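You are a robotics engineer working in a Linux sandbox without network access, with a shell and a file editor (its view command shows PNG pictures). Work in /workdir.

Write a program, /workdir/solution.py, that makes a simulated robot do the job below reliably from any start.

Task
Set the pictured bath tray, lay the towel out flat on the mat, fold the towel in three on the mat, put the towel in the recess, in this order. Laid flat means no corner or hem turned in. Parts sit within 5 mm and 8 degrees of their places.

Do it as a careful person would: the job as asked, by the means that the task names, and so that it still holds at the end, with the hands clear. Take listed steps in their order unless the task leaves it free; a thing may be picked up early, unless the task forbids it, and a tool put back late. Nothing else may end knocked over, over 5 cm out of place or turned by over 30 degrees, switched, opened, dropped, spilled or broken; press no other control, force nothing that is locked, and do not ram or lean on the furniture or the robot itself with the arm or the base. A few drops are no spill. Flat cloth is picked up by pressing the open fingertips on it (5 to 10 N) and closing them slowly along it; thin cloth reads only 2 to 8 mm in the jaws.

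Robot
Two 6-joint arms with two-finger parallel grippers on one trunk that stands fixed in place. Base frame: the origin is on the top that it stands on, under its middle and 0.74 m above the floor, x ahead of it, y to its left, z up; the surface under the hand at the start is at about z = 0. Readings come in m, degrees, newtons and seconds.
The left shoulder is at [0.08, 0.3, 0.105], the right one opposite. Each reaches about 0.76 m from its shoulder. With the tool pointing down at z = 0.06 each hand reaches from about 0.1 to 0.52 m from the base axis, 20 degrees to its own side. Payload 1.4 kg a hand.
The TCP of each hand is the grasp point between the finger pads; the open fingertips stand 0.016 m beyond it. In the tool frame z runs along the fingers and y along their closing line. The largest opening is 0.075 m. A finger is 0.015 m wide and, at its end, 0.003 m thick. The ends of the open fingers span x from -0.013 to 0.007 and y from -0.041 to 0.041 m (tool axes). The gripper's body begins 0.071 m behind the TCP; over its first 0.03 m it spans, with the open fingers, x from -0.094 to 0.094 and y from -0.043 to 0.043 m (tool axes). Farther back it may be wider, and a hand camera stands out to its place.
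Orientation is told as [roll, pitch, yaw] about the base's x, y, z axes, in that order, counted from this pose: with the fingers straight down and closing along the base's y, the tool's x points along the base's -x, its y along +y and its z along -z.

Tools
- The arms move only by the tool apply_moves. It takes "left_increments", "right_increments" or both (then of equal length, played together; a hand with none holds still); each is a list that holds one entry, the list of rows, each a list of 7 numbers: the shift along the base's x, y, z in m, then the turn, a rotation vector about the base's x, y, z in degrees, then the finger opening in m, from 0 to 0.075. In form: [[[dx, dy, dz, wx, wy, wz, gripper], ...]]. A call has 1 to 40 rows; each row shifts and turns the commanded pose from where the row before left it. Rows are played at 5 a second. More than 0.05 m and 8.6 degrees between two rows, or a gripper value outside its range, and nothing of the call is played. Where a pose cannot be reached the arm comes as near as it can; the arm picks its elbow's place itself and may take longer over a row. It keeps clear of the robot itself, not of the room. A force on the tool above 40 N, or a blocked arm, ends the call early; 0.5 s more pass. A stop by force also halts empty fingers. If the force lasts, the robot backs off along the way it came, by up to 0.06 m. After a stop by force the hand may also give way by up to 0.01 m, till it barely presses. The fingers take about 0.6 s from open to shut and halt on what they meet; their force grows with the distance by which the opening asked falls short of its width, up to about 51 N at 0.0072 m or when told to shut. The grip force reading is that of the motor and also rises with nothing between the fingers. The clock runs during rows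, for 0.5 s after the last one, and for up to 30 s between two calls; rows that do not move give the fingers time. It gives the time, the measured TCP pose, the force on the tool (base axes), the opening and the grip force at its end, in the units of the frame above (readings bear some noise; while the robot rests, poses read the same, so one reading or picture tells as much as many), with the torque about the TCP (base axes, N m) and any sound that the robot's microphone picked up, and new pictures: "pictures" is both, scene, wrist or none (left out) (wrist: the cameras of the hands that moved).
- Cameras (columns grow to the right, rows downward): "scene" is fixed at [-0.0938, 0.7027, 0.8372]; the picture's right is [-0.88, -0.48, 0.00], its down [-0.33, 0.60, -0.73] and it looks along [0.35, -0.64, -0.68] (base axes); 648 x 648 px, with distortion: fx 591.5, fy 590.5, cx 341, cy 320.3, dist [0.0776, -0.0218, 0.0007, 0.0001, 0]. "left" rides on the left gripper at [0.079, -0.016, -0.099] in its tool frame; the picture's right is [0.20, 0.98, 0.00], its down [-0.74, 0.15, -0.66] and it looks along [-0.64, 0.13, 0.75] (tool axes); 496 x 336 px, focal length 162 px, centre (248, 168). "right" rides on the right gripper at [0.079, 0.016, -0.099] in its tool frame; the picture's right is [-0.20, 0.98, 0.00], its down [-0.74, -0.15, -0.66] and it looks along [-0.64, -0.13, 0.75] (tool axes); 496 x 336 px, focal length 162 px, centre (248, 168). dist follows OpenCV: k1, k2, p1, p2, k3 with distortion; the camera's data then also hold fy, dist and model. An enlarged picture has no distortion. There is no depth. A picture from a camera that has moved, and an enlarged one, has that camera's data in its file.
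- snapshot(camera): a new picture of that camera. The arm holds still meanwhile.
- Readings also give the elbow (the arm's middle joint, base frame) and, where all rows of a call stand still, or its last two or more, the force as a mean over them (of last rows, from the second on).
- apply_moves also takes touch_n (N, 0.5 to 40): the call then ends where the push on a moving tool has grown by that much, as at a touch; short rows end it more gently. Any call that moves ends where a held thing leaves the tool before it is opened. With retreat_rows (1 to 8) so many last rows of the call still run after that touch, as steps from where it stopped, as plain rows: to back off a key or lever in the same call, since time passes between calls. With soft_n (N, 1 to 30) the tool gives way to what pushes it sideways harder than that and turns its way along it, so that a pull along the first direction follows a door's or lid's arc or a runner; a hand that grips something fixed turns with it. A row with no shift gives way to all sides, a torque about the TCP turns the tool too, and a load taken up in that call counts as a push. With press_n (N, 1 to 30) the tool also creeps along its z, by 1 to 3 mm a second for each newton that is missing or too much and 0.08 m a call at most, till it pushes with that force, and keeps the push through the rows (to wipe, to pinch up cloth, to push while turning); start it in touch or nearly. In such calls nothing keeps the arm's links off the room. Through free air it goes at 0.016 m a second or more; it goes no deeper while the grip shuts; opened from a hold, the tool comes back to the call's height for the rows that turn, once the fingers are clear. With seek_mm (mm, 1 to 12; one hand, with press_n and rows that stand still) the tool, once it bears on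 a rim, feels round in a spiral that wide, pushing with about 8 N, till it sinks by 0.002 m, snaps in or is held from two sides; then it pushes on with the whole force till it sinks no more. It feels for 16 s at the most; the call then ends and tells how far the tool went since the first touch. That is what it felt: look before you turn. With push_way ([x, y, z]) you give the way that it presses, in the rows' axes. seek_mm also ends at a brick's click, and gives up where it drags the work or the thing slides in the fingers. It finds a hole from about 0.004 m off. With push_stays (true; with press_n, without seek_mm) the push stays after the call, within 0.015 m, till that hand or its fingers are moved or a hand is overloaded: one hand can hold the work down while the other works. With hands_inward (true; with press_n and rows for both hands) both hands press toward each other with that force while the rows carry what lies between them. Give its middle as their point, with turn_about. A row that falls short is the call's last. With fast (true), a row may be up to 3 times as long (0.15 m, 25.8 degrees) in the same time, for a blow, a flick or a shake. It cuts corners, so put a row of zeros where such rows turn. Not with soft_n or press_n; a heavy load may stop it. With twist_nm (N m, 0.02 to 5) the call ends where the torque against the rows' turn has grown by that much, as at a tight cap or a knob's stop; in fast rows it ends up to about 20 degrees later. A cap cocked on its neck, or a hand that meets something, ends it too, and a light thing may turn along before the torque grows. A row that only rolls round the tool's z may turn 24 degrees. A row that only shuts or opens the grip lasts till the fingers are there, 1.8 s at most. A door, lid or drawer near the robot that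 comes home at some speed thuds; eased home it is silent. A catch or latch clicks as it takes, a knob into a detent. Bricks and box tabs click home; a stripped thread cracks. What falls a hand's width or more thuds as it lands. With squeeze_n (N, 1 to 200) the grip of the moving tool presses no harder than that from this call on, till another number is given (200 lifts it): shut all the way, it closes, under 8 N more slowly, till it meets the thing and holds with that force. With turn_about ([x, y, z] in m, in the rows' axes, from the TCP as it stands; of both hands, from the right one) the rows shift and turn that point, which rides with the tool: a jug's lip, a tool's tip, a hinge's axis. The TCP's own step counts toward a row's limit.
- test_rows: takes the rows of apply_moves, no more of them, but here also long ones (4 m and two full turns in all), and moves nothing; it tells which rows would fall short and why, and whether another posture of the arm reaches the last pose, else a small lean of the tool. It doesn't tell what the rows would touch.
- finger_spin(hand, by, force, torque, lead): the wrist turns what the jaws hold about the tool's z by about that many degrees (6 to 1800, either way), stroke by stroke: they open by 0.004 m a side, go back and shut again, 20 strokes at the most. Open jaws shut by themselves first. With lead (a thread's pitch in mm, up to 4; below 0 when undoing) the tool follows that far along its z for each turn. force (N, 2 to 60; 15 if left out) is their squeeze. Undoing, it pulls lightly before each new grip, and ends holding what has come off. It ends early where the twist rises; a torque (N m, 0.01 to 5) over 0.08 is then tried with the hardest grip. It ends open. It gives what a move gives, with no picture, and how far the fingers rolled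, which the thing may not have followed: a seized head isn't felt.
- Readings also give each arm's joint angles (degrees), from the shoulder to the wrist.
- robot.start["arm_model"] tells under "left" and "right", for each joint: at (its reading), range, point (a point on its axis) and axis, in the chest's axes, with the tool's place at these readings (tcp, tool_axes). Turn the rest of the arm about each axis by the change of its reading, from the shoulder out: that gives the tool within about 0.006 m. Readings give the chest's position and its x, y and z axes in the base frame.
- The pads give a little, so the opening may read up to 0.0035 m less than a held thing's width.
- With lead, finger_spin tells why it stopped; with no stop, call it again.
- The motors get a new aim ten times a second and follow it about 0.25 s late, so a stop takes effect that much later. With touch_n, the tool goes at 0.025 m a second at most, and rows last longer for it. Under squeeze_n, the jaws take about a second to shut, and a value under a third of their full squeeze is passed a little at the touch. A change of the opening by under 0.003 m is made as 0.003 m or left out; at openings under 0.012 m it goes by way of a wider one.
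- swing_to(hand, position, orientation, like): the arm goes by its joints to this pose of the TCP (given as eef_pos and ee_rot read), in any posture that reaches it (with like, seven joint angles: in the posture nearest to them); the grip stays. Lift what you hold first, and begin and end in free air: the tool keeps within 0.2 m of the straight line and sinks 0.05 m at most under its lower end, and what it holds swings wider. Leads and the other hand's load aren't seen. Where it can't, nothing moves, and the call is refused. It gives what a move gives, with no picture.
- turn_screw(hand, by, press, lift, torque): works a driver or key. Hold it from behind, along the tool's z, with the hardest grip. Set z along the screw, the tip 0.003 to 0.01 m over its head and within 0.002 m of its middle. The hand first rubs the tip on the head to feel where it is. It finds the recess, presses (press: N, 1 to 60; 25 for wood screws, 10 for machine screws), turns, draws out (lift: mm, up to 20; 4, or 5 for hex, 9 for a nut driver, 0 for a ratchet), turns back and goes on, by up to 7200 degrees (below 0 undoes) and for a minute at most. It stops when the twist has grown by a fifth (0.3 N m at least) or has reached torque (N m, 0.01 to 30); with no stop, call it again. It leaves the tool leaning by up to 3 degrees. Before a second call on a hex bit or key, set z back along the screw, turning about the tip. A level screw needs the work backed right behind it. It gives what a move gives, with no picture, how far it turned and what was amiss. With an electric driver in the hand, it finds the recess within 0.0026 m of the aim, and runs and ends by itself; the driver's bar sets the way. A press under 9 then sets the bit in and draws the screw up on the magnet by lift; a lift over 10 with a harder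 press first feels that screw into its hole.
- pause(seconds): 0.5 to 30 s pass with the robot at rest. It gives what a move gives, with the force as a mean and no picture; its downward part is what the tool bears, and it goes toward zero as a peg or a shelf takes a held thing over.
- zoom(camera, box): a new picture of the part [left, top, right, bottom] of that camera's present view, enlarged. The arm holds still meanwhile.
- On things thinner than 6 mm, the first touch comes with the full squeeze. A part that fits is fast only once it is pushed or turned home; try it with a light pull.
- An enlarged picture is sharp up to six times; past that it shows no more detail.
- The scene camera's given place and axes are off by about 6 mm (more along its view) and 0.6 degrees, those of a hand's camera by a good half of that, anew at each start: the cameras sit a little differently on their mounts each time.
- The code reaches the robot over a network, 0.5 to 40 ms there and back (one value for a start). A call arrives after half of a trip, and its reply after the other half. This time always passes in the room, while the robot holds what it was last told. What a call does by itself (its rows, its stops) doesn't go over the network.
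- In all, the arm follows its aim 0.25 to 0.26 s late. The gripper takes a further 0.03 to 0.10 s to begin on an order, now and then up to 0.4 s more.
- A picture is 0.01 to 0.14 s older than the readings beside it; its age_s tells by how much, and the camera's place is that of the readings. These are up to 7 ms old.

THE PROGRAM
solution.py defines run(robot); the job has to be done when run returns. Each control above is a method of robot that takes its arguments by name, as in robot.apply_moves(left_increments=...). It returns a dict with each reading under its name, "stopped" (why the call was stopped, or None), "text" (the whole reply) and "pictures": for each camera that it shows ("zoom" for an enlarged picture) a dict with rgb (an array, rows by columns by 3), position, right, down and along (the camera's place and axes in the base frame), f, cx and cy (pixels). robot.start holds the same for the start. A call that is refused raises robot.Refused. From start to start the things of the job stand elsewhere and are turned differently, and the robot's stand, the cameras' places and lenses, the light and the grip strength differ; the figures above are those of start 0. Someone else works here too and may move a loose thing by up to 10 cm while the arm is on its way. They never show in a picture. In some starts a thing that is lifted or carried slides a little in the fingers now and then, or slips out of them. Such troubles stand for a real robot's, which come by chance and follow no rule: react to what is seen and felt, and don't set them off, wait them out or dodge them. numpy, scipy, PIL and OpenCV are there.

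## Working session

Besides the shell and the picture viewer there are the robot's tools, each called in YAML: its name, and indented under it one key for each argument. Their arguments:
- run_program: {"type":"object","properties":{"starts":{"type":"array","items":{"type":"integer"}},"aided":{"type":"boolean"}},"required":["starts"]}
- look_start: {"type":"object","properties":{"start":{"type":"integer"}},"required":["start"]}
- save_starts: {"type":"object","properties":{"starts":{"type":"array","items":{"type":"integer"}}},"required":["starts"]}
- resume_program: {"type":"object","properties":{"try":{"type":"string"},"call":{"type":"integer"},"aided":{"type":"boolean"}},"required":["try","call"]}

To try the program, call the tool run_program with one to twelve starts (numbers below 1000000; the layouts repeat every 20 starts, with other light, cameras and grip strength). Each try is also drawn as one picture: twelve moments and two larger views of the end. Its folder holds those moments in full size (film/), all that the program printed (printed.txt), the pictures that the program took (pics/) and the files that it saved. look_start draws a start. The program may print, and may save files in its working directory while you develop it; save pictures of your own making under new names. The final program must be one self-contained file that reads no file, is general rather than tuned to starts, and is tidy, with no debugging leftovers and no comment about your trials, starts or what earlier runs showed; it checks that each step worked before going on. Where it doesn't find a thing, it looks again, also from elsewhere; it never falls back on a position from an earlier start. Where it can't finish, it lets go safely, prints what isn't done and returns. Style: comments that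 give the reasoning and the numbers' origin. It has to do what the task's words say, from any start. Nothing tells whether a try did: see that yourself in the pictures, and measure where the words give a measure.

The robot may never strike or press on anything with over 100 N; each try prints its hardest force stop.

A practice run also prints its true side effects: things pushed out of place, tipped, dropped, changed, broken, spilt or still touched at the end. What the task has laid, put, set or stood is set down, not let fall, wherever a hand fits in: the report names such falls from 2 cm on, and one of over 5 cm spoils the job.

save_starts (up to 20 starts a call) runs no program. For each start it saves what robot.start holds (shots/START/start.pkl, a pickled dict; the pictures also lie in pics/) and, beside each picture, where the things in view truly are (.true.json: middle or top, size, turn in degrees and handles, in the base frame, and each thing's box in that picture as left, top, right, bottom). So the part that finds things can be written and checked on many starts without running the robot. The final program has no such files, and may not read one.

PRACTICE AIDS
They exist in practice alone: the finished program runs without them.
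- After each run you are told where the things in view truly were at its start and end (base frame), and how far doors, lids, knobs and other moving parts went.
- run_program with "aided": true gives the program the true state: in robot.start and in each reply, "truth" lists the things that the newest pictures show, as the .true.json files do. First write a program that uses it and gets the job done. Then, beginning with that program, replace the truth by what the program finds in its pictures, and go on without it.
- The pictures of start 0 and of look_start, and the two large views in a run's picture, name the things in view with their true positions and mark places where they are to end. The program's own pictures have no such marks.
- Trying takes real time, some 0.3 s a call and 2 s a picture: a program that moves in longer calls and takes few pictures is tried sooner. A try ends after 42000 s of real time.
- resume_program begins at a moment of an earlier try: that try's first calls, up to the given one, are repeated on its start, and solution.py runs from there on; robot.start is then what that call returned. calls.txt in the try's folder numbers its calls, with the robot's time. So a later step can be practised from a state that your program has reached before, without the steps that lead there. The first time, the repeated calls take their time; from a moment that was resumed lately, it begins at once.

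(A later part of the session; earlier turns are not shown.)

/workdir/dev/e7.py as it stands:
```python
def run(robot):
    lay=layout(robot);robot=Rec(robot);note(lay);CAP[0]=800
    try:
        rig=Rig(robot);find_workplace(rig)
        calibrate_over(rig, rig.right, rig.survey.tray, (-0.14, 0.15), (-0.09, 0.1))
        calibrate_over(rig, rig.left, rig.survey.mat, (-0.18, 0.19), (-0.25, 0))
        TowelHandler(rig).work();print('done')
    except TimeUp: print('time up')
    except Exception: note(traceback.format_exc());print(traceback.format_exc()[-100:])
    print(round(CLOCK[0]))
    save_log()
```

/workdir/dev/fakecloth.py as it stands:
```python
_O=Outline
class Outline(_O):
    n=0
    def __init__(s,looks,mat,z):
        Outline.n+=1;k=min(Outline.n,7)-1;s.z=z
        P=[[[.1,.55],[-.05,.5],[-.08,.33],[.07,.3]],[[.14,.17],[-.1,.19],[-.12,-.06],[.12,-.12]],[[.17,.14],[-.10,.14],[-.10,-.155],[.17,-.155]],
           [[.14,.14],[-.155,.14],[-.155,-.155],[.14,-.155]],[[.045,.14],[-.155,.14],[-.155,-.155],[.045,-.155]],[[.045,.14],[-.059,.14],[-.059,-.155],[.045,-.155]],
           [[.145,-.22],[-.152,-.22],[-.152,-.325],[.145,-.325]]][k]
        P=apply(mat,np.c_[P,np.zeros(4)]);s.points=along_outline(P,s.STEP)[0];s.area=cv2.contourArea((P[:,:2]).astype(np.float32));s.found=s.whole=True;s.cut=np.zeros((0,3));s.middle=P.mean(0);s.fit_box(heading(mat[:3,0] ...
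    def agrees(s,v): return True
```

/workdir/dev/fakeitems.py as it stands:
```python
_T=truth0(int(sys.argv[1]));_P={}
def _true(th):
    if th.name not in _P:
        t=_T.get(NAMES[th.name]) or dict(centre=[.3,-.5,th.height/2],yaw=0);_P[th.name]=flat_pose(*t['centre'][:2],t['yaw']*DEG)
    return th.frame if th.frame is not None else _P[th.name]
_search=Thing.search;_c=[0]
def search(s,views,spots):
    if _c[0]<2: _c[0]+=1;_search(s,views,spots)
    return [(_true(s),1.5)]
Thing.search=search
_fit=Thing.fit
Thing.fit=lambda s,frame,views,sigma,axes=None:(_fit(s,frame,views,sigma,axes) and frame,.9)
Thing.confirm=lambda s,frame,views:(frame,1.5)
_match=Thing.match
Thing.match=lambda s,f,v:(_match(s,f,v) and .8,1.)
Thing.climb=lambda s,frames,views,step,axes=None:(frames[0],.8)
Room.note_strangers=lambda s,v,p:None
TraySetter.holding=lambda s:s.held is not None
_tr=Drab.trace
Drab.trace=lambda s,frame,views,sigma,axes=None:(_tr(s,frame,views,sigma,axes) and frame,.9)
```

```bash
cd /workdir/dev; cat e8.py; echo ------; cat build.py; echo ------; cat final.py; echo -----; cat dry.py
```

```text
job=run
def run(robot):
    lay=layout(robot);robot=Rec(robot);note(lay)
    try: job(robot)
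    except TimeUp: print('time up')
    except Exception: note(traceback.format_exc());print(traceback.format_exc()[-200:])
    print(round(CLOCK[0]))
    save_log()
------
import sys,glob,pickle,numpy as np
src=''.join(open(f).read() for f in sorted(glob.glob('/workdir/src/*.py'))).rstrip()+'\n'
if len(sys.argv)>1:
    K=[]
    for i in range(20):
        s=pickle.load(open(f'/workdir/shots/{i}/start.pkl','rb'));K.append(np.r_[s['left_eef_pos'],s['right_eef_pos'],s['pictures']['scene']['position']].round(3).tolist())
    src+=f'KEYS={K}\n'+open('/workdir/dev/rec.py').read()+''.join(open(f).read() for f in sys.argv[1:])
open('/workdir/solution.py','w').write(src);compile(src,'s','exec');print(len(src.split('\n')),'lines')
------
# builds the tidy solution.py from src/ without the debugging calls
import glob,re,ast,sys,builtins,symtable
src=''.join(open(f).read() for f in sorted(glob.glob('/workdir/src/*.py'))).rstrip()+'\n'
src=''.join(l for l in src.splitlines(True) if not re.match(r'\s*(note|state|peek)\(',l))
out=sys.argv[1] if len(sys.argv)>1 else '/workdir/solution.py'
tree=ast.parse(src);open(out,'w').write(src)
names=[n.id for n in ast.walk(tree) if isinstance(n,ast.Name) and isinstance(n.ctx,ast.Load)]+[n.attr for n in ast.walk(tree) if isinstance(n,ast.Attribute) and isinstance(n.ctx,ast.Load)]
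top=symtable.symtable(src,'s','exec');G={s.get_name() for s in top.get_symbols() if s.is_assigned() or s.is_imported() or s.is_namespace()}
def walk(t):
    for s in t.get_symbols():
        n=s.get_name()
        if s.is_global() and s.is_referenced() and n not in G and not hasattr(builtins,n): print('UNDEFINED',n,t.get_name())
    for c in t.get_children(): walk(c)
walk(top)
print('unused globals',[g for g in G if g not in names and g!='run'])
for f in ast.walk(tree):
    if isinstance(f,ast.FunctionDef):
        if f.name not in names and f.name not in('run','__init__'): print('unused def',f.name)
        loads={n.id for n in ast.walk(f) if isinstance(n,ast.Name) and isinstance(n.ctx,ast.Load)}
        un={n.id for n in ast.walk(f) if isinstance(n,ast.Name) and isinstance(n.ctx,ast.Store)}|{a.arg for a in f.args.args}
        un-=loads|{'_','self'}
        if un: print('unused in',f.name,un)
print('unused attrs',{n.attr for n in ast.walk(tree) if isinstance(n,ast.Attribute) and isinstance(n.ctx,ast.Store)}-set(names))
L=src.split('\n');print(len(L),'lines, longest',max(map(len,L)),'over 130:',sum(len(l)>130 for l in L))
-----
from fake import *
import lib
# dry run: python3 dry.py layout exp.py
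i=int(sys.argv[1]);G=globals();G.update({k:v for k,v in vars(lib).items() if not k.startswith('__')});G=vars(lib)
G['KEYS']=[np.r_[start(k)['left_eef_pos'],start(k)['right_eef_pos'],start(k)['pictures']['scene']['position']] for k in range(20)]
exec(open('/workdir/dev/rec.py').read(),G)
for f in sys.argv[2:]: exec(compile(open(f).read(),f,'exec'),G)
T=truth0(i);rec=np.array(T['recess']['top'][:2])
G['find_rectangle']=lambda v,l,h,z:np.r_[rec+([0,-.049] if z else [.005,.271]),0]
Survey.locate=lambda s,v,a,q:(v.frame,True)
os.chdir('/tmp');t=time.process_time();G['run'](Fake(i));print('\n'.join(G['NOTES']));print('cpu',time.process_time()-t)
```

```bash
cd /workdir/dev; (timeout 500 python3 dry.py 9 /workdir/dev/e7.py /workdir/dev/fakecloth.py 2>&1 | tail -15 | cut -c1-200) & (timeout 550 python3 dry.py 3 /workdir/dev/e8.py /workdir/dev/fakecloth.py /workdir/dev/fakeitems.py > /tmp/dry2.txt 2>&1; tail -25 /tmp/dry2.txt | cut -c1-200); wait
```

```text
[123 193s] down l: tip[356. 304.  22.] F[0, 0, 0] w0.004 r: tip[356.  51.  22.] F[0, 0, 0] w0.004
[125 195s] released l: tip[390. 304.  22.] F[0, 0, 0] w0.034 r: tip[390.  51.  22.] F[0, 0, 0] w0.034
[126 195s] PEEK opened
[132 205s] TOWEL True 1 True 0.353 size [0.104 0.295] fill 1.0 blunt 0.001 short 0.104 at [0.353 0.178] 0 | open 0.26 top 0.078 (579,553,3) (500,461,3) (394,440,15) (516,637,3)
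[132 205s] FOLDED
[132 205s]   carry -90 1.6
[132 205s] pinch {'left': (array([0.353, 0.313]), 0, 12, 0, 0.045), 'right': (array([0.353, 0.042]), 24, 12, 0, 0.045)}
[139 213s] pressed l: tip[353. 313.  19.] F[0, 0, 0] w0.045 r: tip[353.  42.  19.] F[0, 0, 0] w0.045
[140 215s] shut l: tip[353. 294.  23.] F[0, 0, 0] w0.004 r: tip[346.  58.  22.] F[0, 0, 0] w0.004
[141 216s] unloaded l: tip[353. 294.  53.] F[0, 0, 0] w0.004 r: tip[346.  58.  53.] F[0, 0, 0] w0.004
[143 218s] PEEK lifted
[148 224s] down l: tip[472. -83.  18.] F[0, 0, 0] w0.004 r: tip[235. -76.  18.] F[0, 0, 0] w0.004
[149 225s] released l: tip[486. -82.  22.] F[0, 0, 0] w0.045 r: tip[219. -83.  18.] F[0, 0, 0] w0.045
[154 234s] TOWEL True 1 True 0.358 size [0.297 0.105] fill 1.0 blunt 0.001 short 0.105 at [ 0.356 -0.087] 0 | open 0.26 top 0.078 (579,553,3) (500,461,3) (394,440,15) (516,637,3)
cpu 20.408426215
[282 319s] TOWEL True 1 True 0.678 size [0.2   0.295] fill 1.0 blunt 0.001 short 0.2 at [0.305 0.078] 0 | open 0.4 top 0.062 (457,513,3) (428,390,3) (256,335,3) (328,598,3)
[282 319s] fold -1 0.2 0.103
[282 319s] pinch {'left': (array([0.221, 0.204]), 90, 0, 0.0, 0.048), 'right': (array([ 0.221, -0.049]), 90, 0, 0.0, 0.048)}
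[290 335s] pressed l: tip[221. 204.  15.] F[0, 0, 0] w0.048 r: tip[221. -49.  15.] F[0, 0, 0] w0.048
[291 336s] shut l: tip[221. 204.  15.] F[0, 0, 0] w0.004 r: tip[221. -49.  15.] F[0, 0, 0] w0.004
[292 338s] unloaded l: tip[221. 204.  45.] F[0, 0, 0] w0.004 r: tip[221. -49.  45.] F[0, 0, 0] w0.004
[295 340s]   widths [nan nan] gone [0. 0.] [array([331., 204.,  30.]), array([331., -49.,  30.])]
[298 341s]   widths [nan nan] gone [0.025 0.025] [array([356., 204.,  30.]), array([356., -49.,  30.])]
[299 341s] PEEK folded
[301 342s] down l: tip[356. 204.  22.] F[0, 0, 0] w0.004 r: tip[356. -49.  22.] F[0, 0, 0] w0.004
[303 345s] released l: tip[390. 204.  22.] F[0, 0, 0] w0.034 r: tip[390. -49.  22.] F[0, 0, 0] w0.034
[304 345s] PEEK opened
[310 355s] TOWEL True 1 True 0.353 size [0.104 0.295] fill 1.0 blunt 0.001 short 0.104 at [0.353 0.078] 0 | open 0.4 top 0.062 (457,513,3) (428,390,3) (256,335,3) (328,598,3)
[310 355s] FOLDED
[310 355s]   carry -90 2.2
[310 355s] pinch {'left': (array([0.353, 0.213]), 0, 12, 0, 0.045), 'right': (array([ 0.353, -0.058]), 0, 12, 0, 0.045)}
[317 363s] pressed l: tip[353. 213.  19.] F[0, 0, 0] w0.045 r: tip[353. -58.  19.] F[0, 0, 0] w0.045
[318 365s] shut l: tip[353. 194.  23.] F[0, 0, 0] w0.004 r: tip[353. -39.  23.] F[0, 0, 0] w0.004
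[319 366s] unloaded l: tip[353. 194.  53.] F[0, 0, 0] w0.004 r: tip[353. -39.  53.] F[0, 0, 0] w0.004
[321 367s] PEEK lifted
[326 374s] down l: tip[ 472. -183.   18.] F[0, 0, 0] w0.004 r: tip[ 238. -183.   18.] F[0, 0, 0] w0.004
[327 375s] released l: tip[ 488. -181.   25.] F[0, 0, 0] w0.045 r: tip[ 219. -183.   18.] F[0, 0, 0] w0.045
[332 388s] TOWEL True 1 True 0.358 size [0.297 0.105] fill 1.0 blunt 0.001 short 0.105 at [ 0.356 -0.188] 0 | open 0.4 top 0.062 (457,513,3) (428,390,3) (256,335,3) (328,598,3)
[332 388s] TOWEL DONE True
cpu 49.845683545
```

```bash
cd /workdir; cat dev/rec.py; cat src/g_main.py
```

```text
# ---------------- dev harness
import pickle,time,traceback
np.set_printoptions(precision=3,suppress=True,linewidth=170)
LOG=[];TRUTH={};NOTES=[];T0=time.time();CLOCK=[0.0]
class Rec:
    def __init__(s,r):
        s.r=r;s.start=r.start;s.Refused=r.Refused;s.n=0
        s.keep('start',{},r.start)
    def keep(s,name,kw,rep):
        for t in rep.get('truth') or []: TRUTH[t['name']]=dict(t,seen=len(LOG))
        CLOCK[0]=rep.get('time_s',CLOCK[0])
        d={k:v for k,v in rep.items() if k!='pictures'}
        d['pictures']={c:dict(p,rgb=cv2.imencode('.jpg',np.asarray(p['rgb'])[...,::-1],[cv2.IMWRITE_JPEG_QUALITY,96,cv2.IMWRITE_JPEG_SAMPLING_FACTOR,cv2.IMWRITE_JPEG_SAMPLING_FACTOR_444])[1].tobytes()) for c,p in (rep.get('pictures') or {}).items()}
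        LOG.append((name,kw,d,time.time()-T0))
    def __getattr__(s,name):
        def call(**kw):
            if CLOCK[0]>CAP[0]: raise TimeUp()
            rep=getattr(s.r,name)(**kw);s.keep(name,kw,rep);return rep
        return call
def note(*a):
    line=f'[{len(LOG)-1} {CLOCK[0]:.0f}s] '+' '.join(str(x) for x in a);NOTES.append(line)
def save_log(extra=None):
    pickle.dump(dict(log=LOG,extra=extra),open('log.pkl','wb'));open('notes.txt','w').write('\n'.join(NOTES)+'\n')
def layout(robot):
    p=np.r_[robot.start['left_eef_pos'],robot.start['right_eef_pos'],robot.start['pictures']['scene']['position']]
    return int(np.argmin(np.abs(np.array(KEYS)-p).sum(axis=1)))
NAMES={'mouthwash':'mouthwash bottle','lotion':'lotion bottle','bath oil':'bath oil bottle','tub':'cotton bud tub','lid':'tub lid','dish':'soap dish','soap':'soap bar'}
def to_survey(rig):
    rec=TRUTH['recess'];return rig.survey.tray@inverse(flat_pose(rec['top'][0],rec['top'][1],(rec['yaw']+90)*DEG)@pose([0,-RECESS_Y,0]))
def err(rig,thing,frame):
    t=TRUTH.get(NAMES[thing.name])
    if not t or 'recess' not in TRUTH: return '?'
    e=(apply(frame,thing.height/2*UP)-apply(to_survey(rig),t['centre']))*1000
    return f"err({e[0]:.0f},{e[1]:.0f},{e[2]:.0f}) tilt {math.acos(min(1,frame[2,2]))/DEG:.0f}/{t['tilt']}"+('' if thing.round else f" yaw {wrap(heading(frame[:3,0])-heading(to_survey(rig)[:3,0])-t['yaw']*DEG,math.pi)/DEG:.0f}")+(f" old{len(LOG)-1-t['seen']}" if len(LOG)-1-t['seen']>2 else '')
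CAP=[1300]
class TimeUp(BaseException): pass
_print=print
def print(*a):
    if not str(a[0]).startswith(('Trying','Trouble')): _print(*a)
def towel_truth(rig):
    t=TRUTH.get('towel')
    if not t or 'recess' not in TRUTH: return ''
    return f"| open {t['lies_open']} top {t['top_z']} "+' '.join('(%.0f,%.0f,%.0f)'%tuple(c*1000) for c in apply(to_survey(rig),t['own_corners']))
def state(rig,t):
    r=LOG[-1][2]
    note(t,*[f"{a.name[0]}: tip{(tips_of(a.hand())*1000).round()} F{r.get(a.name+'_ft_force')} w{a.width}" for a in rig.arms if a.grip<.07 and a.grip!=AJAR])
def peek(rig,tag):
    p=rig.robot.start['pictures']['scene'];v=View(p,camera_pose(p));c=sum(tips_of(a.hand()) for a in rig.arms)/2;c[2]/=2
    u=v.project(c);h=min(324,max(54,.24*p['f']/v.depth(c)));u=np.clip(u,h,648-h)
    rig.robot.zoom(camera='scene',box=[int(u[0]-h),int(u[1]-h),int(u[0]+h),int(u[1]+h)]);note('PEEK',tag)
    if tag in('folded','opened','lifted'):
        a=rig.right;rig.look_closer(a,View(rig.robot.start['pictures'][a.name],a.camera()),tips_of(a.hand())+.06*BALL)


# ---------------------------------------------------------------- the job

def attempt(step, *arguments, tries=1):
    """Run a step, again if it fails, and tell whether it was done. A useless picture can also break a fit."""
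    for _ in range(tries):
        try:
            step(*arguments)
            return True
        except (Trouble, ValueError, cv2.error) as trouble:
            print(f"Trouble: {trouble}.")
            note('FAILED', traceback.format_exc() if not isinstance(trouble, Trouble) else trouble)
    return False


def calibrate_over(rig, arm, frame, x_range, y_range):
    """Calibrate an arm over a patch of tray or mat, with the other one out of the way."""
    rig.travel(rig.other(arm), np.radians(REST[rig.other(arm).name]))
    calibrate(rig, arm, apply(frame, table_grid(x_range, y_range, 0.09).reshape(-1, 3)))


def set_tray(setter):
    """Put the parts in, in the card's order, till a look over the tray shows them all in place."""
    for _ in range(3):
        attempt(setter.review)
        missing = setter.missing()
        if not missing:
            return
        for thing in missing:
            if not attempt(setter.put, thing):
                setter.free_hand()


def run(robot):
    rig = Rig(robot)
    if not attempt(find_workplace, rig, tries=2):
        print("Not done: anything, as tray and mat were not found.")
        return
    setter, handler = TraySetter(rig), TowelHandler(rig)
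    attempt(calibrate_over, rig, setter.arm, rig.survey.tray, (-0.14, 0.15), (-0.09, 0.1), tries=2)
    set_tray(setter)
    note('TRAY DONE', setter.placed)
    attempt(calibrate_over, rig, rig.other(setter.arm), rig.survey.mat, (-0.18, 0.19), (-0.25, 0), tries=2)
    towel_done = attempt(handler.work)
    handler.let_go()
    note('TOWEL DONE', towel_done)
    attempt(rig.travel, rig.left, np.radians(REST["left"]))
    set_tray(setter)  # the hands have passed close by the parts since
    for arm in rig.arms:
        attempt(rig.travel, arm, np.radians(REST[arm.name]))
    undone = [f"the {thing.name} is not in its place" for thing in setter.missing()]
    undone += [] if towel_done else ["the towel does not lie folded in the recess"]
    print("Not done: " + "; ".join(undone) + "." if undone else "The tray is set and the folded towel lies in its recess.")
```

```bash
cd /workdir; rm -rf src_028; cp -r src src_028; python3 dev/build.py dev/e8.py
```

```text
3183 lines
```

run_program:
  starts: [200,201,202,203,204,205,206,207,208,209,210,211]

```text
start 200: the program ran to its end; ended at 571 s after 392 calls; force stops 0; side effects: none; picture: runs/028_start200/film.png
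truly, at the start (base frame, m): bath oil bottle middle [0.486, -0.422, 0.044], turned 71.0 degrees; lotion bottle middle [0.479, -0.539, 0.044], turned 110.0 degrees; mouthwash bottle middle [0.41, -0.431, 0.044], turned 14.0 degrees; cotton bud tub middle [0.387, -0.51, 0.038], turned 107.0 degrees; tub lid middle [0.23, -0.553, 0.009], turned -86.0 degrees; soap dish middle [0.301, -0.441, 0.009], turned -3.0 degrees; soap bar middle [0.212, -0.411, 0.011], turned -128.0 degrees; towel middle [0.372, 0.429, 0.024], its own corners [[0.447, 0.475, 0.004], [0.431, 0.344, 0.003], [0.263, 0.344, 0.003], [0.409, 0.511, 0.007]], 26% lying open; mat top [0.36, 0.085, 0.0], turned -90.0 degrees; recess top [0.355, -0.186, 0.006], turned -90.0 degrees; shampoo miniature middle [0.339, -0.614, 0.039], turned -44.0 degrees; soap carton middle [0.22, -0.684, 0.01], turned -87.0 degrees; comb carton middle [0.284, -0.66, 0.009], turned -84.0 degrees; face wipes pack middle [0.23, -0.8, 0.009], turned -90.0 degrees; toothbrush carton middle [0.402, -0.702, 0.01], turned -75.0 degrees; toothbrush carton middle [0.358, -0.785, 0.01], turned -80.0 degrees
truly, at the end (base frame, m): bath oil bottle middle [0.367, -0.307, 0.052], turned 80.0 degrees; lotion bottle middle [0.429, -0.307, 0.052], turned 146.0 degrees; mouthwash bottle middle [0.49, -0.307, 0.052], turned 24.0 degrees; cotton bud tub middle [0.297, -0.307, 0.05], turned 143.0 degrees; tub lid middle [0.297, -0.307, 0.087], turned -37.0 degrees; soap dish middle [0.219, -0.306, 0.026], turned -89.0 degrees; soap bar middle [0.218, -0.306, 0.039], turned -90.0 degrees; towel middle [0.354, -0.183, 0.016], its own corners [[0.506, -0.154, 0.016], [0.218, -0.135, 0.018], [0.203, -0.207, 0.033], [0.49, -0.235, 0.036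]], 36% lying open; mat top [0.36, 0.085, 0.0], turned -90.0 degrees; recess top [0.355, -0.186, 0.006], turned -90.0 degrees; bath tray middle [0.355, -0.235, 0.012], turned -90.0 degrees; shampoo miniature middle [0.339, -0.614, 0.039], turned -44.0 degrees; bath tray leaflet middle [0.635, -0.2, 0.133], turned -90.0 degrees; comb carton middle [0.284, -0.66, 0.009], turned -84.0 degrees; face wipes pack middle [0.485, -0.632, 0.009], turned 0.0 degrees
truly, parts that move: light switch rocker turns from -7 (shut) to 7 (open) degrees: 7 at the start, 7 to 7 on the way, 7 at the end
The tray is set and the folded towel lies in its recess.
571

start 201: the program ran to its end; ended at 983 s after 602 calls; force stops 0; side effects: none; picture: runs/028_start201/film.png
truly, at the start (base frame, m): bath oil bottle middle [0.354, -0.358, 0.044], turned 57.0 degrees; lotion bottle middle [0.591, -0.419, 0.044], turned -64.0 degrees; mouthwash bottle middle [0.384, -0.487, 0.044], turned 164.0 degrees; cotton bud tub middle [0.447, -0.372, 0.038], turned 171.0 degrees; tub lid middle [0.179, -0.414, 0.009], turned -162.0 degrees; soap dish middle [0.271, -0.385, 0.009], turned 175.0 degrees; soap bar middle [0.32, -0.477, 0.011], turned -73.0 degrees; towel middle [0.35, 0.502, 0.019], its own corners [[0.442, 0.561, 0.003], [0.433, 0.423, 0.003], [0.281, 0.374, 0.003], [0.317, 0.636, 0.003]], 36% lying open; mat top [0.31, 0.135, 0.0], turned -90.0 degrees; recess top [0.305, -0.136, 0.006], turned -90.0 degrees; shampoo miniature middle [0.289, -0.564, 0.039], turned -44.0 degrees; comb carton middle [0.234, -0.61, 0.009], turned -84.0 degrees; soap carton middle [0.17, -0.634, 0.01], turned -87.0 degrees; toothbrush carton middle [0.352, -0.652,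 0.01], turned -75.0 degrees; face wipes pack middle [0.435, -0.582, 0.009], turned 0.0 degrees; face wipes pack middle [0.18, -0.75, 0.009], turned -90.0 degrees
truly, at the end (base frame, m): bath oil bottle middle [0.316, -0.256, 0.052], turned 80.0 degrees; lotion bottle middle [0.378, -0.256, 0.052], turned 33.0 degrees; mouthwash bottle middle [0.44, -0.256, 0.052], turned -124.0 degrees; cotton bud tub middle [0.247, -0.258, 0.05], turned 166.0 degrees; tub lid middle [0.247, -0.257, 0.087], turned -139.0 degrees; soap dish middle [0.17, -0.257, 0.026], turned -89.0 degrees; soap bar middle [0.168, -0.257, 0.039], turned -89.0 degrees; towel middle [0.311, -0.133, 0.015], its own corners [[0.448, -0.082, 0.017], [0.16, -0.107, 0.016], [0.162, -0.174, 0.031], [0.456, -0.159, 0.032]], 34% lying open; mat top [0.31, 0.135, 0.0], turned -90.0 degrees; recess top [0.305, -0.136, 0.006], turned -90.0 degrees; bath tray middle [0.305, -0.185, 0.012], turned -90.0 degrees; shampoo miniature middle [0.289, -0.564, 0.039], turned -44.0 degrees; bath tray leaflet middle [0.585, -0.15, 0.133], turned -90.0 degrees; face wipes pack middle [0.435, -0.582, 0.009], turned 0.0 degrees; comb carton middle [0.234, -0.61, 0.009], turned -84.0 degrees; soap carton middle [0.17, -0.634, 0.01], turned -87.0 degrees
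truly, parts that move: light switch rocker turns from -7 (shut) to 7 (open) degrees: 7 at the start, 7 to 7 on the way, 7 at the end
The tray is set and the folded towel lies in its recess.
983

start 202: the program ran to its end; ended at 1140 s after 740 calls; force stops 0; side effects: none; picture: runs/028_start202/film.png
truly, at the start (base frame, m): bath oil bottle middle [0.275, -0.555, 0.044], turned -115.0 degrees; lotion bottle middle [0.537, -0.455, 0.044], turned -139.0 degrees; mouthwash bottle middle [0.454, -0.454, 0.044], turned 95.0 degrees; cotton bud tub middle [0.39, -0.412, 0.038], turned -68.0 degrees; tub lid middle [0.064, -0.482, 0.009], turned 164.0 degrees; soap dish middle [0.601, -0.561, 0.009], turned -143.0 degrees; soap bar middle [0.218, -0.467, 0.011], turned -33.0 degrees; towel middle [0.402, 0.363, 0.023], its own corners [[0.483, 0.435, 0.003], [0.475, 0.297, 0.003], [0.342, 0.248, 0.003], [0.415, 0.455, 0.004]], 25% lying open; mat top [0.36, 0.085, 0.0], turned -90.0 degrees; recess top [0.355, -0.186, 0.006], turned -90.0 degrees; shampoo miniature middle [0.339, -0.614, 0.039], turned -44.0 degrees; comb carton middle [0.284, -0.66, 0.009], turned -84.0 degrees; soap carton middle [0.22, -0.684, 0.01], turned -87.0 degrees; bath tray middle [0.355, -0.235, 0.012], turned -90.0 degrees; toothbrush carton middle [0.402, -0.702, 0.01], turned -75.0 degrees; face wipes pack middle [0.485, -0.632, 0.009], turned 0.0 degrees
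truly, at the end (base frame, m): bath oil bottle middle [0.367, -0.307, 0.052], turned -42.0 degrees; lotion bottle middle [0.429, -0.306, 0.052], turned -165.0 degrees; mouthwash bottle middle [0.491, -0.306, 0.052], turned 121.0 degrees; cotton bud tub middle [0.298, -0.307, 0.05], turned -42.0 degrees; tub lid middle [0.298, -0.307, 0.087], turned -99.0 degrees; soap dish middle [0.22, -0.306, 0.026], turned -90.0 degrees; soap bar middle [0.22, -0.306, 0.039], turned -90.0 degrees; towel middle [0.364, -0.192, 0.016], its own corners [[0.227, -0.149, 0.02], [0.212, -0.22, 0.032], [0.506, -0.223, 0.03], [0.51, -0.155, 0.016]], 35% lying open; mat top [0.36, 0.085, 0.0], turned -90.0 degrees; recess top [0.355, -0.186, 0.006], turned -90.0 degrees; bath tray middle [0.355, -0.235, 0.012], turned -90.0 degrees; shampoo miniature middle [0.339, -0.614, 0.039], turned -44.0 degrees; bath tray leaflet middle [0.636, -0.2, 0.133], turned -90.0 degrees; comb carton middle [0.284, -0.66, 0.009], turned -84.0 degrees; face wipes pack middle [0.485, -0.632, 0.009], turned 0.0 degrees
truly, parts that move: light switch rocker turns from -7 (shut) to 7 (open) degrees: 7 at the start, 7 to 7 on the way, 7 at the end
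The tray is set and the folded towel lies in its recess.
1140

start 203: the program ran to its end; ended at 637 s after 433 calls; force stops 0; side effects: none; picture: runs/028_start203/film.png
truly, at the start (base frame, m): bath oil bottle middle [0.49, -0.45, 0.044], turned -169.0 degrees; lotion bottle middle [0.627, -0.465, 0.044], turned -156.0 degrees; mouthwash bottle middle [0.116, -0.522, 0.044], turned -79.0 degrees; cotton bud tub middle [0.194, -0.531, 0.038], turned 162.0 degrees; tub lid middle [0.394, -0.462, 0.009], turned 99.0 degrees; soap dish middle [0.308, -0.427, 0.009], turned -6.0 degrees; soap bar middle [0.208, -0.444, 0.011], turned 166.0 degrees; towel middle [0.345, 0.466, 0.018], its own corners [[0.457, 0.513, 0.003], [0.428, 0.39, 0.003], [0.256, 0.335, 0.003], [0.328, 0.598, 0.003]], 40% lying open; mat top [0.36, 0.085, 0.0], turned -90.0 degrees; recess top [0.355, -0.186, 0.006], turned -90.0 degrees; shampoo miniature middle [0.339, -0.614, 0.039], turned -44.0 degrees; comb carton middle [0.284, -0.66, 0.009], turned -84.0 degrees; soap carton middle [0.22, -0.684, 0.01], turned -87.0 degrees; bath tray middle [0.355, -0.235, 0.012], turned -90.0 degrees; toothbrush carton middle [0.402, -0.702, 0.01], turned -75.0 degrees; face wipes pack middle [0.485, -0.632, 0.009], turned 0.0 degrees
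truly, at the end (base frame, m): bath oil bottle middle [0.367, -0.307, 0.052], turned -148.0 degrees; lotion bottle middle [0.43, -0.307, 0.052], turned 178.0 degrees; mouthwash bottle middle [0.49, -0.307, 0.052], turned 7.0 degrees; cotton bud tub middle [0.298, -0.306, 0.05], turned -140.0 degrees; tub lid middle [0.298, -0.306, 0.087], turned 131.0 degrees; soap dish middle [0.22, -0.307, 0.026], turned 89.0 degrees; soap bar middle [0.222, -0.305, 0.039], turned -91.0 degrees; towel middle [0.36, -0.186, 0.016], its own corners [[0.502, -0.147, 0.015], [0.212, -0.15, 0.016], [0.222, -0.234, 0.03], [0.506, -0.223, 0.035]], 33% lying open; mat top [0.36, 0.085, 0.0], turned -90.0 degrees; recess top [0.355, -0.186, 0.006], turned -90.0 degrees; bath tray middle [0.355, -0.235, 0.012], turned -90.0 degrees; shampoo miniature middle [0.339, -0.614, 0.039], turned -44.0 degrees; bath tray leaflet middle [0.635, -0.2, 0.133], turned -90.0 degrees; comb carton middle [0.284, -0.66, 0.009], turned -84.0 degrees; face wipes pack middle [0.485, -0.632, 0.009], turned 0.0 degrees; soap carton middle [0.22, -0.684, 0.01], turned -87.0 degrees
truly, parts that move: light switch rocker turns from -7 (shut) to 7 (open) degrees: 7 at the start, 7 to 7 on the way, 7 at the end
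The tray is set and the folded towel lies in its recess.
637

start 204: the program ran to its end; ended at 575 s after 407 calls; force stops 0; side effects: none; picture: runs/028_start204/film.png
truly, at the start (base frame, m): bath oil bottle middle [0.265, -0.532, 0.044], turned 68.0 degrees; lotion bottle middle [0.465, -0.569, 0.044], turned 18.0 degrees; mouthwash bottle middle [0.61, -0.457, 0.044], turned 179.0 degrees; cotton bud tub middle [0.494, -0.483, 0.038], turned -7.0 degrees; tub lid middle [0.342, -0.533, 0.009], turned 148.0 degrees; soap dish middle [0.34, -0.425, 0.009], turned 19.0 degrees; soap bar middle [0.24, -0.448, 0.011], turned 133.0 degrees; towel middle [0.426, 0.434, 0.016], its own corners [[0.538, 0.444, 0.003], [0.481, 0.326, 0.003], [0.316, 0.347, 0.003], [0.408, 0.581, 0.003]], 42% lying open; mat top [0.36, 0.085, 0.0], turned -90.0 degrees; recess top [0.355, -0.186, 0.006], turned -90.0 degrees; shampoo miniature middle [0.339, -0.614, 0.039], turned -44.0 degrees; comb carton middle [0.284, -0.66, 0.009], turned -84.0 degrees; soap carton middle [0.22, -0.684, 0.01], turned -87.0 degrees; bath tray middle [0.355, -0.235, 0.012], turned -90.0 degrees; toothbrush carton middle [0.402, -0.702, 0.01], turned -75.0 degrees; face wipes pack middle [0.485, -0.632, 0.009], turned 0.0 degrees
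truly, at the end (base frame, m): bath oil bottle middle [0.366, -0.308, 0.052], turned 116.0 degrees; lotion bottle middle [0.429, -0.306, 0.052], turned 102.0 degrees; mouthwash bottle middle [0.49, -0.306, 0.052], turned 178.0 degrees; cotton bud tub middle [0.298, -0.308, 0.05], turned 18.0 degrees; tub lid middle [0.298, -0.308, 0.087], turned 111.0 degrees; soap dish middle [0.221, -0.307, 0.026], turned -90.0 degrees; soap bar middle [0.223, -0.306, 0.039], turned 90.0 degrees; towel middle [0.36, -0.193, 0.015], its own corners [[0.221, -0.154, 0.015], [0.211, -0.227, 0.03], [0.505, -0.233, 0.028], [0.51, -0.168, 0.022]], 36% lying open; mat top [0.36, 0.085, 0.0], turned -90.0 degrees; recess top [0.355, -0.186, 0.006], turned -90.0 degrees; bath tray middle [0.355, -0.235, 0.012], turned -90.0 degrees; shampoo miniature middle [0.339, -0.614, 0.039], turned -44.0 degrees; bath tray leaflet middle [0.635, -0.2, 0.133], turned -90.0 degrees; comb carton middle [0.284, -0.66, 0.009], turned -84.0 degrees; face wipes pack middle [0.485, -0.632, 0.009], turned 0.0 degrees
truly, parts that move: light switch rocker turns from -7 (shut) to 7 (open) degrees: 7 at the start, 7 to 7 on the way, 7 at the end
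The tray is set and the folded towel lies in its recess.
575

start 205: the program ran to its end; ended at 653 s after 425 calls; force stops 0; side effects: none; picture: runs/028_start205/film.png
truly, at the start (base frame, m): bath oil bottle middle [0.273, -0.487, 0.044], turned 130.0 degrees; lotion bottle middle [0.5, -0.556, 0.044], turned 78.0 degrees; mouthwash bottle middle [0.329, -0.446, 0.044], turned 24.0 degrees; cotton bud tub middle [0.297, -0.554, 0.038], turned 79.0 degrees; tub lid middle [0.166, -0.52, 0.009], turned 162.0 degrees; soap dish middle [0.422, -0.479, 0.009], turned 112.0 degrees; soap bar middle [0.24, -0.41, 0.011], turned 92.0 degrees; towel middle [0.473, 0.364, 0.024], its own corners [[0.559, 0.435, 0.003], [0.565, 0.324, 0.003], [0.464, 0.245, 0.01], [0.448, 0.457, 0.003]], 26% lying open; mat top [0.36, 0.085, 0.0], turned -90.0 degrees; recess top [0.355, -0.186, 0.006], turned -90.0 degrees; soap carton middle [0.22, -0.684, 0.01], turned -87.0 degrees; comb carton middle [0.284, -0.66, 0.009], turned -84.0 degrees; shampoo miniature middle [0.339, -0.614, 0.039], turned -44.0 degrees; face wipes pack middle [0.23, -0.8, 0.009], turned -90.0 degrees; toothbrush carton middle [0.402, -0.702, 0.01], turned -75.0 degrees; toothbrush carton middle [0.358, -0.785, 0.01], turned -80.0 degrees
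truly, at the end (base frame, m): bath oil bottle middle [0.366, -0.306, 0.052], turned 175.0 degrees; lotion bottle middle [0.429, -0.306, 0.052], turned 103.0 degrees; mouthwash bottle middle [0.49, -0.307, 0.052], turned 26.0 degrees; cotton bud tub middle [0.296, -0.307, 0.05], turned 121.0 degrees; tub lid middle [0.297, -0.307, 0.087], turned -137.0 degrees; soap dish middle [0.22, -0.307, 0.026], turned -90.0 degrees; soap bar middle [0.22, -0.307, 0.039], turned -89.0 degrees; towel middle [0.359, -0.188, 0.015], its own corners [[0.501, -0.237, 0.033], [0.214, -0.219, 0.033], [0.217, -0.146, 0.015], [0.507, -0.154, 0.022]], 36% lying open; mat top [0.36, 0.085, 0.0], turned -90.0 degrees; recess top [0.355, -0.186, 0.006], turned -90.0 degrees; bath tray middle [0.355, -0.235, 0.012], turned -90.0 degrees; shampoo miniature middle [0.339, -0.614, 0.039], turned -44.0 degrees; bath tray leaflet middle [0.635, -0.2, 0.133], turned -90.0 degrees; comb carton middle [0.284, -0.66, 0.009], turned -84.0 degrees; face wipes pack middle [0.485, -0.632, 0.009], turned 0.0 degrees
truly, parts that move: light switch rocker turns from -7 (shut) to 7 (open) degrees: 7 at the start, 7 to 7 on the way, 7 at the end
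The tray is set and the folded towel lies in its recess.
653

start 206: the program ran to its end; ended at 683 s after 433 calls; force stops 0; side effects: none; picture: runs/028_start206/film.png
truly, at the start (base frame, m): bath oil bottle middle [0.28, -0.549, 0.044], turned -137.0 degrees; lotion bottle middle [0.644, -0.483, 0.044], turned -55.0 degrees; mouthwash bottle middle [0.104, -0.517, 0.044], turned 13.0 degrees; cotton bud tub middle [0.496, -0.438, 0.038], turned -152.0 degrees; tub lid middle [0.362, -0.542, 0.009], turned 125.0 degrees; soap dish middle [0.284, -0.425, 0.009], turned -72.0 degrees; soap bar middle [0.133, -0.581, 0.011], turned -14.0 degrees; towel middle [0.433, 0.442, 0.02], its own corners [[0.53, 0.502, 0.003], [0.497, 0.379, 0.003], [0.433, 0.298, 0.026], [0.422, 0.555, 0.003]], 31% lying open; mat top [0.36, 0.085, 0.0], turned -90.0 degrees; recess top [0.355, -0.186, 0.006], turned -90.0 degrees; shampoo miniature middle [0.339, -0.614, 0.039], turned -44.0 degrees; comb carton middle [0.284, -0.66, 0.009], turned -84.0 degrees; soap carton middle [0.22, -0.684, 0.01], turned -87.0 degrees; toothbrush carton middle [0.402, -0.702, 0.01], turned -75.0 degrees; bath tray middle [0.355, -0.235, 0.012], turned -90.0 degrees; face wipes pack middle [0.485, -0.632, 0.009], turned 0.0 degrees
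truly, at the end (base frame, m): bath oil bottle middle [0.366, -0.306, 0.052], turned -65.0 degrees; lotion bottle middle [0.429, -0.306, 0.052], turned -67.0 degrees; mouthwash bottle middle [0.491, -0.307, 0.052], turned 92.0 degrees; cotton bud tub middle [0.298, -0.307, 0.05], turned -139.0 degrees; tub lid middle [0.298, -0.307, 0.087], turned 18.0 degrees; soap dish middle [0.22, -0.307, 0.026], turned 91.0 degrees; soap bar middle [0.219, -0.307, 0.039], turned -90.0 degrees; towel middle [0.362, -0.189, 0.015], its own corners [[0.502, -0.153, 0.015], [0.211, -0.163, 0.018], [0.217, -0.234, 0.03], [0.508, -0.219, 0.031]], 36% lying open; mat top [0.36, 0.085, 0.0], turned -90.0 degrees; recess top [0.355, -0.186, 0.006], turned -90.0 degrees; bath tray middle [0.355, -0.235, 0.012], turned -90.0 degrees; shampoo miniature middle [0.339, -0.614, 0.039], turned -44.0 degrees; bath tray leaflet middle [0.635, -0.2, 0.133], turned -90.0 degrees; comb carton middle [0.284, -0.66, 0.009], turned -84.0 degrees
truly, parts that move: light switch rocker turns from -7 (shut) to 7 (open) degrees: 7 at the start, 7 to 7 on the way, 7 at the end
The tray is set and the folded towel lies in its recess.
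683

start 207: the program ran to its end; ended at 629 s after 442 calls; force stops 0; side effects: none; picture: runs/028_start207/film.png
truly, at the start (base frame, m): bath oil bottle middle [0.614, -0.495, 0.044], turned -116.0 degrees; lotion bottle middle [0.507, -0.466, 0.044], turned -119.0 degrees; mouthwash bottle middle [0.435, -0.552, 0.044], turned -141.0 degrees; cotton bud tub middle [0.443, -0.446, 0.038], turned 39.0 degrees; tub lid middle [0.193, -0.412, 0.009], turned 137.0 degrees; soap dish middle [0.333, -0.47, 0.009], turned -20.0 degrees; soap bar middle [0.054, -0.497, 0.011], turned 79.0 degrees; towel middle [0.396, 0.475, 0.018], its own corners [[0.495, 0.538, 0.003], [0.487, 0.408, 0.003], [0.322, 0.353, 0.003], [0.339, 0.603, 0.003]], 39% lying open; mat top [0.36, 0.085, 0.0], turned -90.0 degrees; recess top [0.355, -0.186, 0.006], turned -90.0 degrees; shampoo miniature middle [0.339, -0.614, 0.039], turned -44.0 degrees; comb carton middle [0.284, -0.66, 0.009], turned -84.0 degrees; soap carton middle [0.22, -0.684, 0.01], turned -87.0 degrees; bath tray middle [0.355, -0.235, 0.012], turned -90.0 degrees; toothbrush carton middle [0.402, -0.702, 0.01], turned -75.0 degrees; face wipes pack middle [0.485, -0.632, 0.009], turned 0.0 degrees
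truly, at the end (base frame, m): bath oil bottle middle [0.366, -0.307, 0.052], turned -91.0 degrees; lotion bottle middle [0.429, -0.306, 0.052], turned -94.0 degrees; mouthwash bottle middle [0.491, -0.307, 0.052], turned -81.0 degrees; cotton bud tub middle [0.296, -0.307, 0.05], turned 62.0 degrees; tub lid middle [0.296, -0.308, 0.087], turned -162.0 degrees; soap dish middle [0.219, -0.306, 0.026], turned -89.0 degrees; soap bar middle [0.219, -0.306, 0.039], turned 91.0 degrees; towel middle [0.358, -0.189, 0.015], its own corners [[0.503, -0.149, 0.017], [0.213, -0.15, 0.017], [0.211, -0.231, 0.03], [0.5, -0.228, 0.033]], 35% lying open; mat top [0.36, 0.085, 0.0], turned -90.0 degrees; recess top [0.355, -0.186, 0.006], turned -90.0 degrees; bath tray middle [0.355, -0.235, 0.012], turned -90.0 degrees; shampoo miniature middle [0.339, -0.614, 0.039], turned -44.0 degrees; bath tray leaflet middle [0.635, -0.2, 0.133], turned -90.0 degrees; comb carton middle [0.284, -0.66, 0.009], turned -84.0 degrees; face wipes pack middle [0.485, -0.632, 0.009], turned 0.0 degrees
truly, parts that move: light switch rocker turns from -7 (shut) to 7 (open) degrees: 7 at the start, 7 to 7 on the way, 7 at the end
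The tray is set and the folded towel lies in its recess.
629

start 208: the program ran to its end; ended at 579 s after 392 calls; force stops 0; side effects: none; picture: runs/028_start208/film.png
truly, at the start (base frame, m): bath oil bottle middle [0.193, -0.521, 0.044], turned -51.0 degrees; lotion bottle middle [0.48, -0.536, 0.044], turned 116.0 degrees; mouthwash bottle middle [0.284, -0.456, 0.044], turned -152.0 degrees; cotton bud tub middle [0.57, -0.47, 0.038], turned -131.0 degrees; tub lid middle [0.38, -0.482, 0.009], turned -2.0 degrees; soap dish middle [0.425, -0.414, 0.009], turned 179.0 degrees; soap bar middle [0.224, -0.44, 0.011], turned -103.0 degrees; towel middle [0.403, 0.432, 0.018], its own corners [[0.505, 0.491, 0.003], [0.483, 0.357, 0.003], [0.325, 0.304, 0.003], [0.373, 0.562, 0.004]], 36% lying open; mat top [0.36, 0.085, 0.0], turned -90.0 degrees; recess top [0.355, -0.186, 0.006], turned -90.0 degrees; shampoo miniature middle [0.339, -0.614, 0.039], turned -44.0 degrees; comb carton middle [0.284, -0.66, 0.009], turned -84.0 degrees; soap carton middle [0.22, -0.684, 0.01], turned -87.0 degrees; bath tray middle [0.355, -0.235, 0.012], turned -90.0 degrees; toothbrush carton middle [0.402, -0.702, 0.01], turned -75.0 degrees; face wipes pack middle [0.485, -0.632, 0.009], turned 0.0 degrees
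truly, at the end (base frame, m): bath oil bottle middle [0.366, -0.306, 0.052], turned 12.0 degrees; lotion bottle middle [0.428, -0.306, 0.052], turned 148.0 degrees; mouthwash bottle middle [0.491, -0.306, 0.052], turned -120.0 degrees; cotton bud tub middle [0.297, -0.307, 0.05], turned -144.0 degrees; tub lid middle [0.297, -0.307, 0.087], turned 60.0 degrees; soap dish middle [0.22, -0.306, 0.026], turned 90.0 degrees; soap bar middle [0.222, -0.305, 0.039], turned 90.0 degrees; towel middle [0.36, -0.185, 0.016], its own corners [[0.5, -0.233, 0.031], [0.502, -0.151, 0.016], [0.215, -0.148, 0.021], [0.213, -0.224, 0.035]], 35% lying open; mat top [0.36, 0.085, 0.0], turned -90.0 degrees; recess top [0.355, -0.186, 0.006], turned -90.0 degrees; bath tray middle [0.355, -0.235, 0.012], turned -90.0 degrees; shampoo miniature middle [0.339, -0.614, 0.039], turned -44.0 degrees; bath tray leaflet middle [0.635, -0.2, 0.133], turned -90.0 degrees; comb carton middle [0.284, -0.66, 0.009], turned -84.0 degrees; face wipes pack middle [0.485, -0.632, 0.009], turned 0.0 degrees
truly, parts that move: light switch rocker turns from -7 (shut) to 7 (open) degrees: 7 at the start, 7 to 7 on the way, 7 at the end
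The tray is set and the folded towel lies in its recess.
579

start 209: the program ran to its end; ended at 916 s after 584 calls; force stops 0; side effects: none; picture: runs/028_start209/film.png
truly, at the start (base frame, m): bath oil bottle middle [0.433, -0.308, 0.044], turned -37.0 degrees; lotion bottle middle [0.212, -0.326, 0.044], turned 40.0 degrees; mouthwash bottle middle [0.556, -0.356, 0.044], turned -9.0 degrees; cotton bud tub middle [0.47, -0.418, 0.038], turned 97.0 degrees; tub lid middle [0.27, -0.412, 0.009], turned 128.0 degrees; soap dish middle [0.33, -0.327, 0.009], turned -5.0 degrees; soap bar middle [0.152, -0.485, 0.011], turned -11.0 degrees; towel middle [0.473, 0.549, 0.022], its own corners [[0.579, 0.553, 0.003], [0.5, 0.461, 0.003], [0.394, 0.44, 0.015], [0.516, 0.637, 0.003]], 26% lying open; mat top [0.36, 0.185, 0.0], turned -90.0 degrees; recess top [0.355, -0.086, 0.006], turned -90.0 degrees; shampoo miniature middle [0.339, -0.514, 0.039], turned -44.0 degrees; comb carton middle [0.284, -0.56, 0.009], turned -84.0 degrees; soap carton middle [0.22, -0.584, 0.01], turned -87.0 degrees; toothbrush carton middle [0.402, -0.602, 0.01], turned -75.0 degrees; face wipes pack middle [0.485, -0.532, 0.009], turned 0.0 degrees; toothbrush carton middle [0.358, -0.685, 0.01], turned -80.0 degrees
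truly, at the end (base frame, m): bath oil bottle middle [0.366, -0.207, 0.052], turned -38.0 degrees; lotion bottle middle [0.428, -0.207, 0.052], turned -169.0 degrees; mouthwash bottle middle [0.49, -0.208, 0.052], turned -45.0 degrees; cotton bud tub middle [0.298, -0.207, 0.05], turned 110.0 degrees; tub lid middle [0.298, -0.207, 0.087], turned 151.0 degrees; soap dish middle [0.219, -0.207, 0.026], turned 90.0 degrees; soap bar middle [0.22, -0.205, 0.039], turned -90.0 degrees; towel middle [0.36, -0.089, 0.016], its own corners [[0.212, -0.056, 0.019], [0.507, -0.049, 0.015], [0.504, -0.134, 0.029], [0.22, -0.131, 0.034]], 34% lying open; mat top [0.36, 0.185, 0.0], turned -90.0 degrees; recess top [0.355, -0.086, 0.006], turned -90.0 degrees; bath tray middle [0.355, -0.135, 0.012], turned -90.0 degrees; shampoo miniature middle [0.339, -0.514, 0.039], turned -44.0 degrees; comb carton middle [0.284, -0.56, 0.009], turned -84.0 degrees; soap carton middle [0.22, -0.584, 0.01], turned -87.0 degrees; face wipes pack middle [0.485, -0.532, 0.009], turned 0.0 degrees; toothbrush carton middle [0.402, -0.602, 0.01], turned -75.0 degrees
truly, parts that move: light switch rocker turns from -7 (shut) to 7 (open) degrees: 7 at the start, 7 to 7 on the way, 7 at the end
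The tray is set and the folded towel lies in its recess.
916

start 210: the program ran to its end; ended at 694 s after 437 calls; force stops 0; side effects: none; picture: runs/028_start210/film.png
truly, at the start (base frame, m): bath oil bottle middle [0.466, -0.536, 0.044], turned -151.0 degrees; lotion bottle middle [0.286, -0.406, 0.044], turned 89.0 degrees; mouthwash bottle middle [0.415, -0.42, 0.044], turned -81.0 degrees; cotton bud tub middle [0.389, -0.515, 0.038], turned -40.0 degrees; tub lid middle [0.303, -0.473, 0.009], turned -128.0 degrees; soap dish middle [0.551, -0.483, 0.009], turned 53.0 degrees; soap bar middle [0.213, -0.479, 0.011], turned -152.0 degrees; towel middle [0.353, 0.34, 0.023], its own corners [[0.427, 0.411, 0.003], [0.426, 0.273, 0.003], [0.291, 0.228, 0.003], [0.326, 0.461, 0.015]], 24% lying open; mat top [0.36, 0.085, 0.0], turned -90.0 degrees; recess top [0.355, -0.186, 0.006], turned -90.0 degrees; shampoo miniature middle [0.339, -0.614, 0.039], turned -44.0 degrees; soap carton middle [0.22, -0.684, 0.01], turned -87.0 degrees; comb carton middle [0.284, -0.66, 0.009], turned -84.0 degrees; face wipes pack middle [0.23, -0.8, 0.009], turned -90.0 degrees; toothbrush carton middle [0.402, -0.702, 0.01], turned -75.0 degrees; bath tray middle [0.355, -0.235, 0.012], turned -90.0 degrees
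truly, at the end (base frame, m): bath oil bottle middle [0.366, -0.307, 0.052], turned -116.0 degrees; lotion bottle middle [0.43, -0.307, 0.052], turned 106.0 degrees; mouthwash bottle middle [0.49, -0.306, 0.052], turned -57.0 degrees; cotton bud tub middle [0.297, -0.307, 0.05], turned -4.0 degrees; tub lid middle [0.297, -0.307, 0.087], turned -86.0 degrees; soap dish middle [0.219, -0.306, 0.026], turned 90.0 degrees; soap bar middle [0.217, -0.306, 0.039], turned 90.0 degrees; towel middle [0.361, -0.19, 0.016], its own corners [[0.221, -0.149, 0.018], [0.207, -0.218, 0.029], [0.502, -0.225, 0.031], [0.512, -0.151, 0.015]], 36% lying open; mat top [0.36, 0.085, 0.0], turned -90.0 degrees; recess top [0.355, -0.186, 0.006], turned -90.0 degrees; bath tray middle [0.355, -0.235, 0.012], turned -90.0 degrees; bath tray leaflet middle [0.635, -0.2, 0.133], turned -90.0 degrees; shampoo miniature middle [0.339, -0.614, 0.039], turned -44.0 degrees; comb carton middle [0.284, -0.66, 0.009], turned -84.0 degrees
truly, parts that move: light switch rocker turns from -7 (shut) to 7 (open) degrees: 7 at the start, 7 to 7 on the way, 7 at the end
The tray is set and the folded towel lies in its recess.
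694

start 211: the program ran to its end; ended at 608 s after 403 calls; force stops 0; side effects: none; picture: runs/028_start211/film.png
truly, at the start (base frame, m): bath oil bottle middle [0.463, -0.45, 0.044], turned -81.0 degrees; lotion bottle middle [0.648, -0.463, 0.044], turned 20.0 degrees; mouthwash bottle middle [0.342, -0.411, 0.044], turned 135.0 degrees; cotton bud tub middle [0.442, -0.514, 0.038], turned -151.0 degrees; tub lid middle [0.107, -0.478, 0.009], turned -172.0 degrees; soap dish middle [0.215, -0.416, 0.009], turned -163.0 degrees; soap bar middle [0.316, -0.488, 0.011], turned 150.0 degrees; towel middle [0.394, 0.435, 0.017], its own corners [[0.519, 0.463, 0.003], [0.472, 0.355, 0.003], [0.308, 0.306, 0.003], [0.377, 0.567, 0.003]], 39% lying open; mat top [0.36, 0.085, 0.0], turned -90.0 degrees; recess top [0.355, -0.186, 0.006], turned -90.0 degrees; shampoo miniature middle [0.339, -0.614, 0.039], turned -44.0 degrees; comb carton middle [0.284, -0.66, 0.009], turned -84.0 degrees; soap carton middle [0.22, -0.684, 0.01], turned -87.0 degrees; bath tray middle [0.355, -0.235, 0.012], turned -90.0 degrees; toothbrush carton middle [0.402, -0.702, 0.01], turned -75.0 degrees; face wipes pack middle [0.485, -0.632, 0.009], turned 0.0 degrees
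truly, at the end (base frame, m): bath oil bottle middle [0.366, -0.306, 0.052], turned -121.0 degrees; lotion bottle middle [0.428, -0.307, 0.052], turned 17.0 degrees; mouthwash bottle middle [0.49, -0.306, 0.052], turned 158.0 degrees; cotton bud tub middle [0.298, -0.306, 0.05], turned -125.0 degrees; tub lid middle [0.298, -0.306, 0.087], turned -80.0 degrees; soap dish middle [0.219, -0.307, 0.026], turned 90.0 degrees; soap bar middle [0.221, -0.308, 0.039], turned 91.0 degrees; towel middle [0.361, -0.194, 0.016], its own corners [[0.501, -0.151, 0.016], [0.212, -0.161, 0.022], [0.219, -0.236, 0.028], [0.506, -0.232, 0.036]], 33% lying open; mat top [0.36, 0.085, 0.0], turned -90.0 degrees; recess top [0.355, -0.186, 0.006], turned -90.0 degrees; bath tray middle [0.355, -0.235, 0.012], turned -90.0 degrees; shampoo miniature middle [0.339, -0.614, 0.039], turned -44.0 degrees; bath tray leaflet middle [0.636, -0.199, 0.133], turned -90.0 degrees; comb carton middle [0.284, -0.66, 0.009], turned -84.0 degrees; face wipes pack middle [0.485, -0.632, 0.009], turned 0.0 degrees
truly, parts that move: light switch rocker turns from -7 (shut) to 7 (open) degrees: 7 at the start, 7 to 7 on the way, 7 at the end
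The tray is set and the folded towel lies in its recess.
608
```

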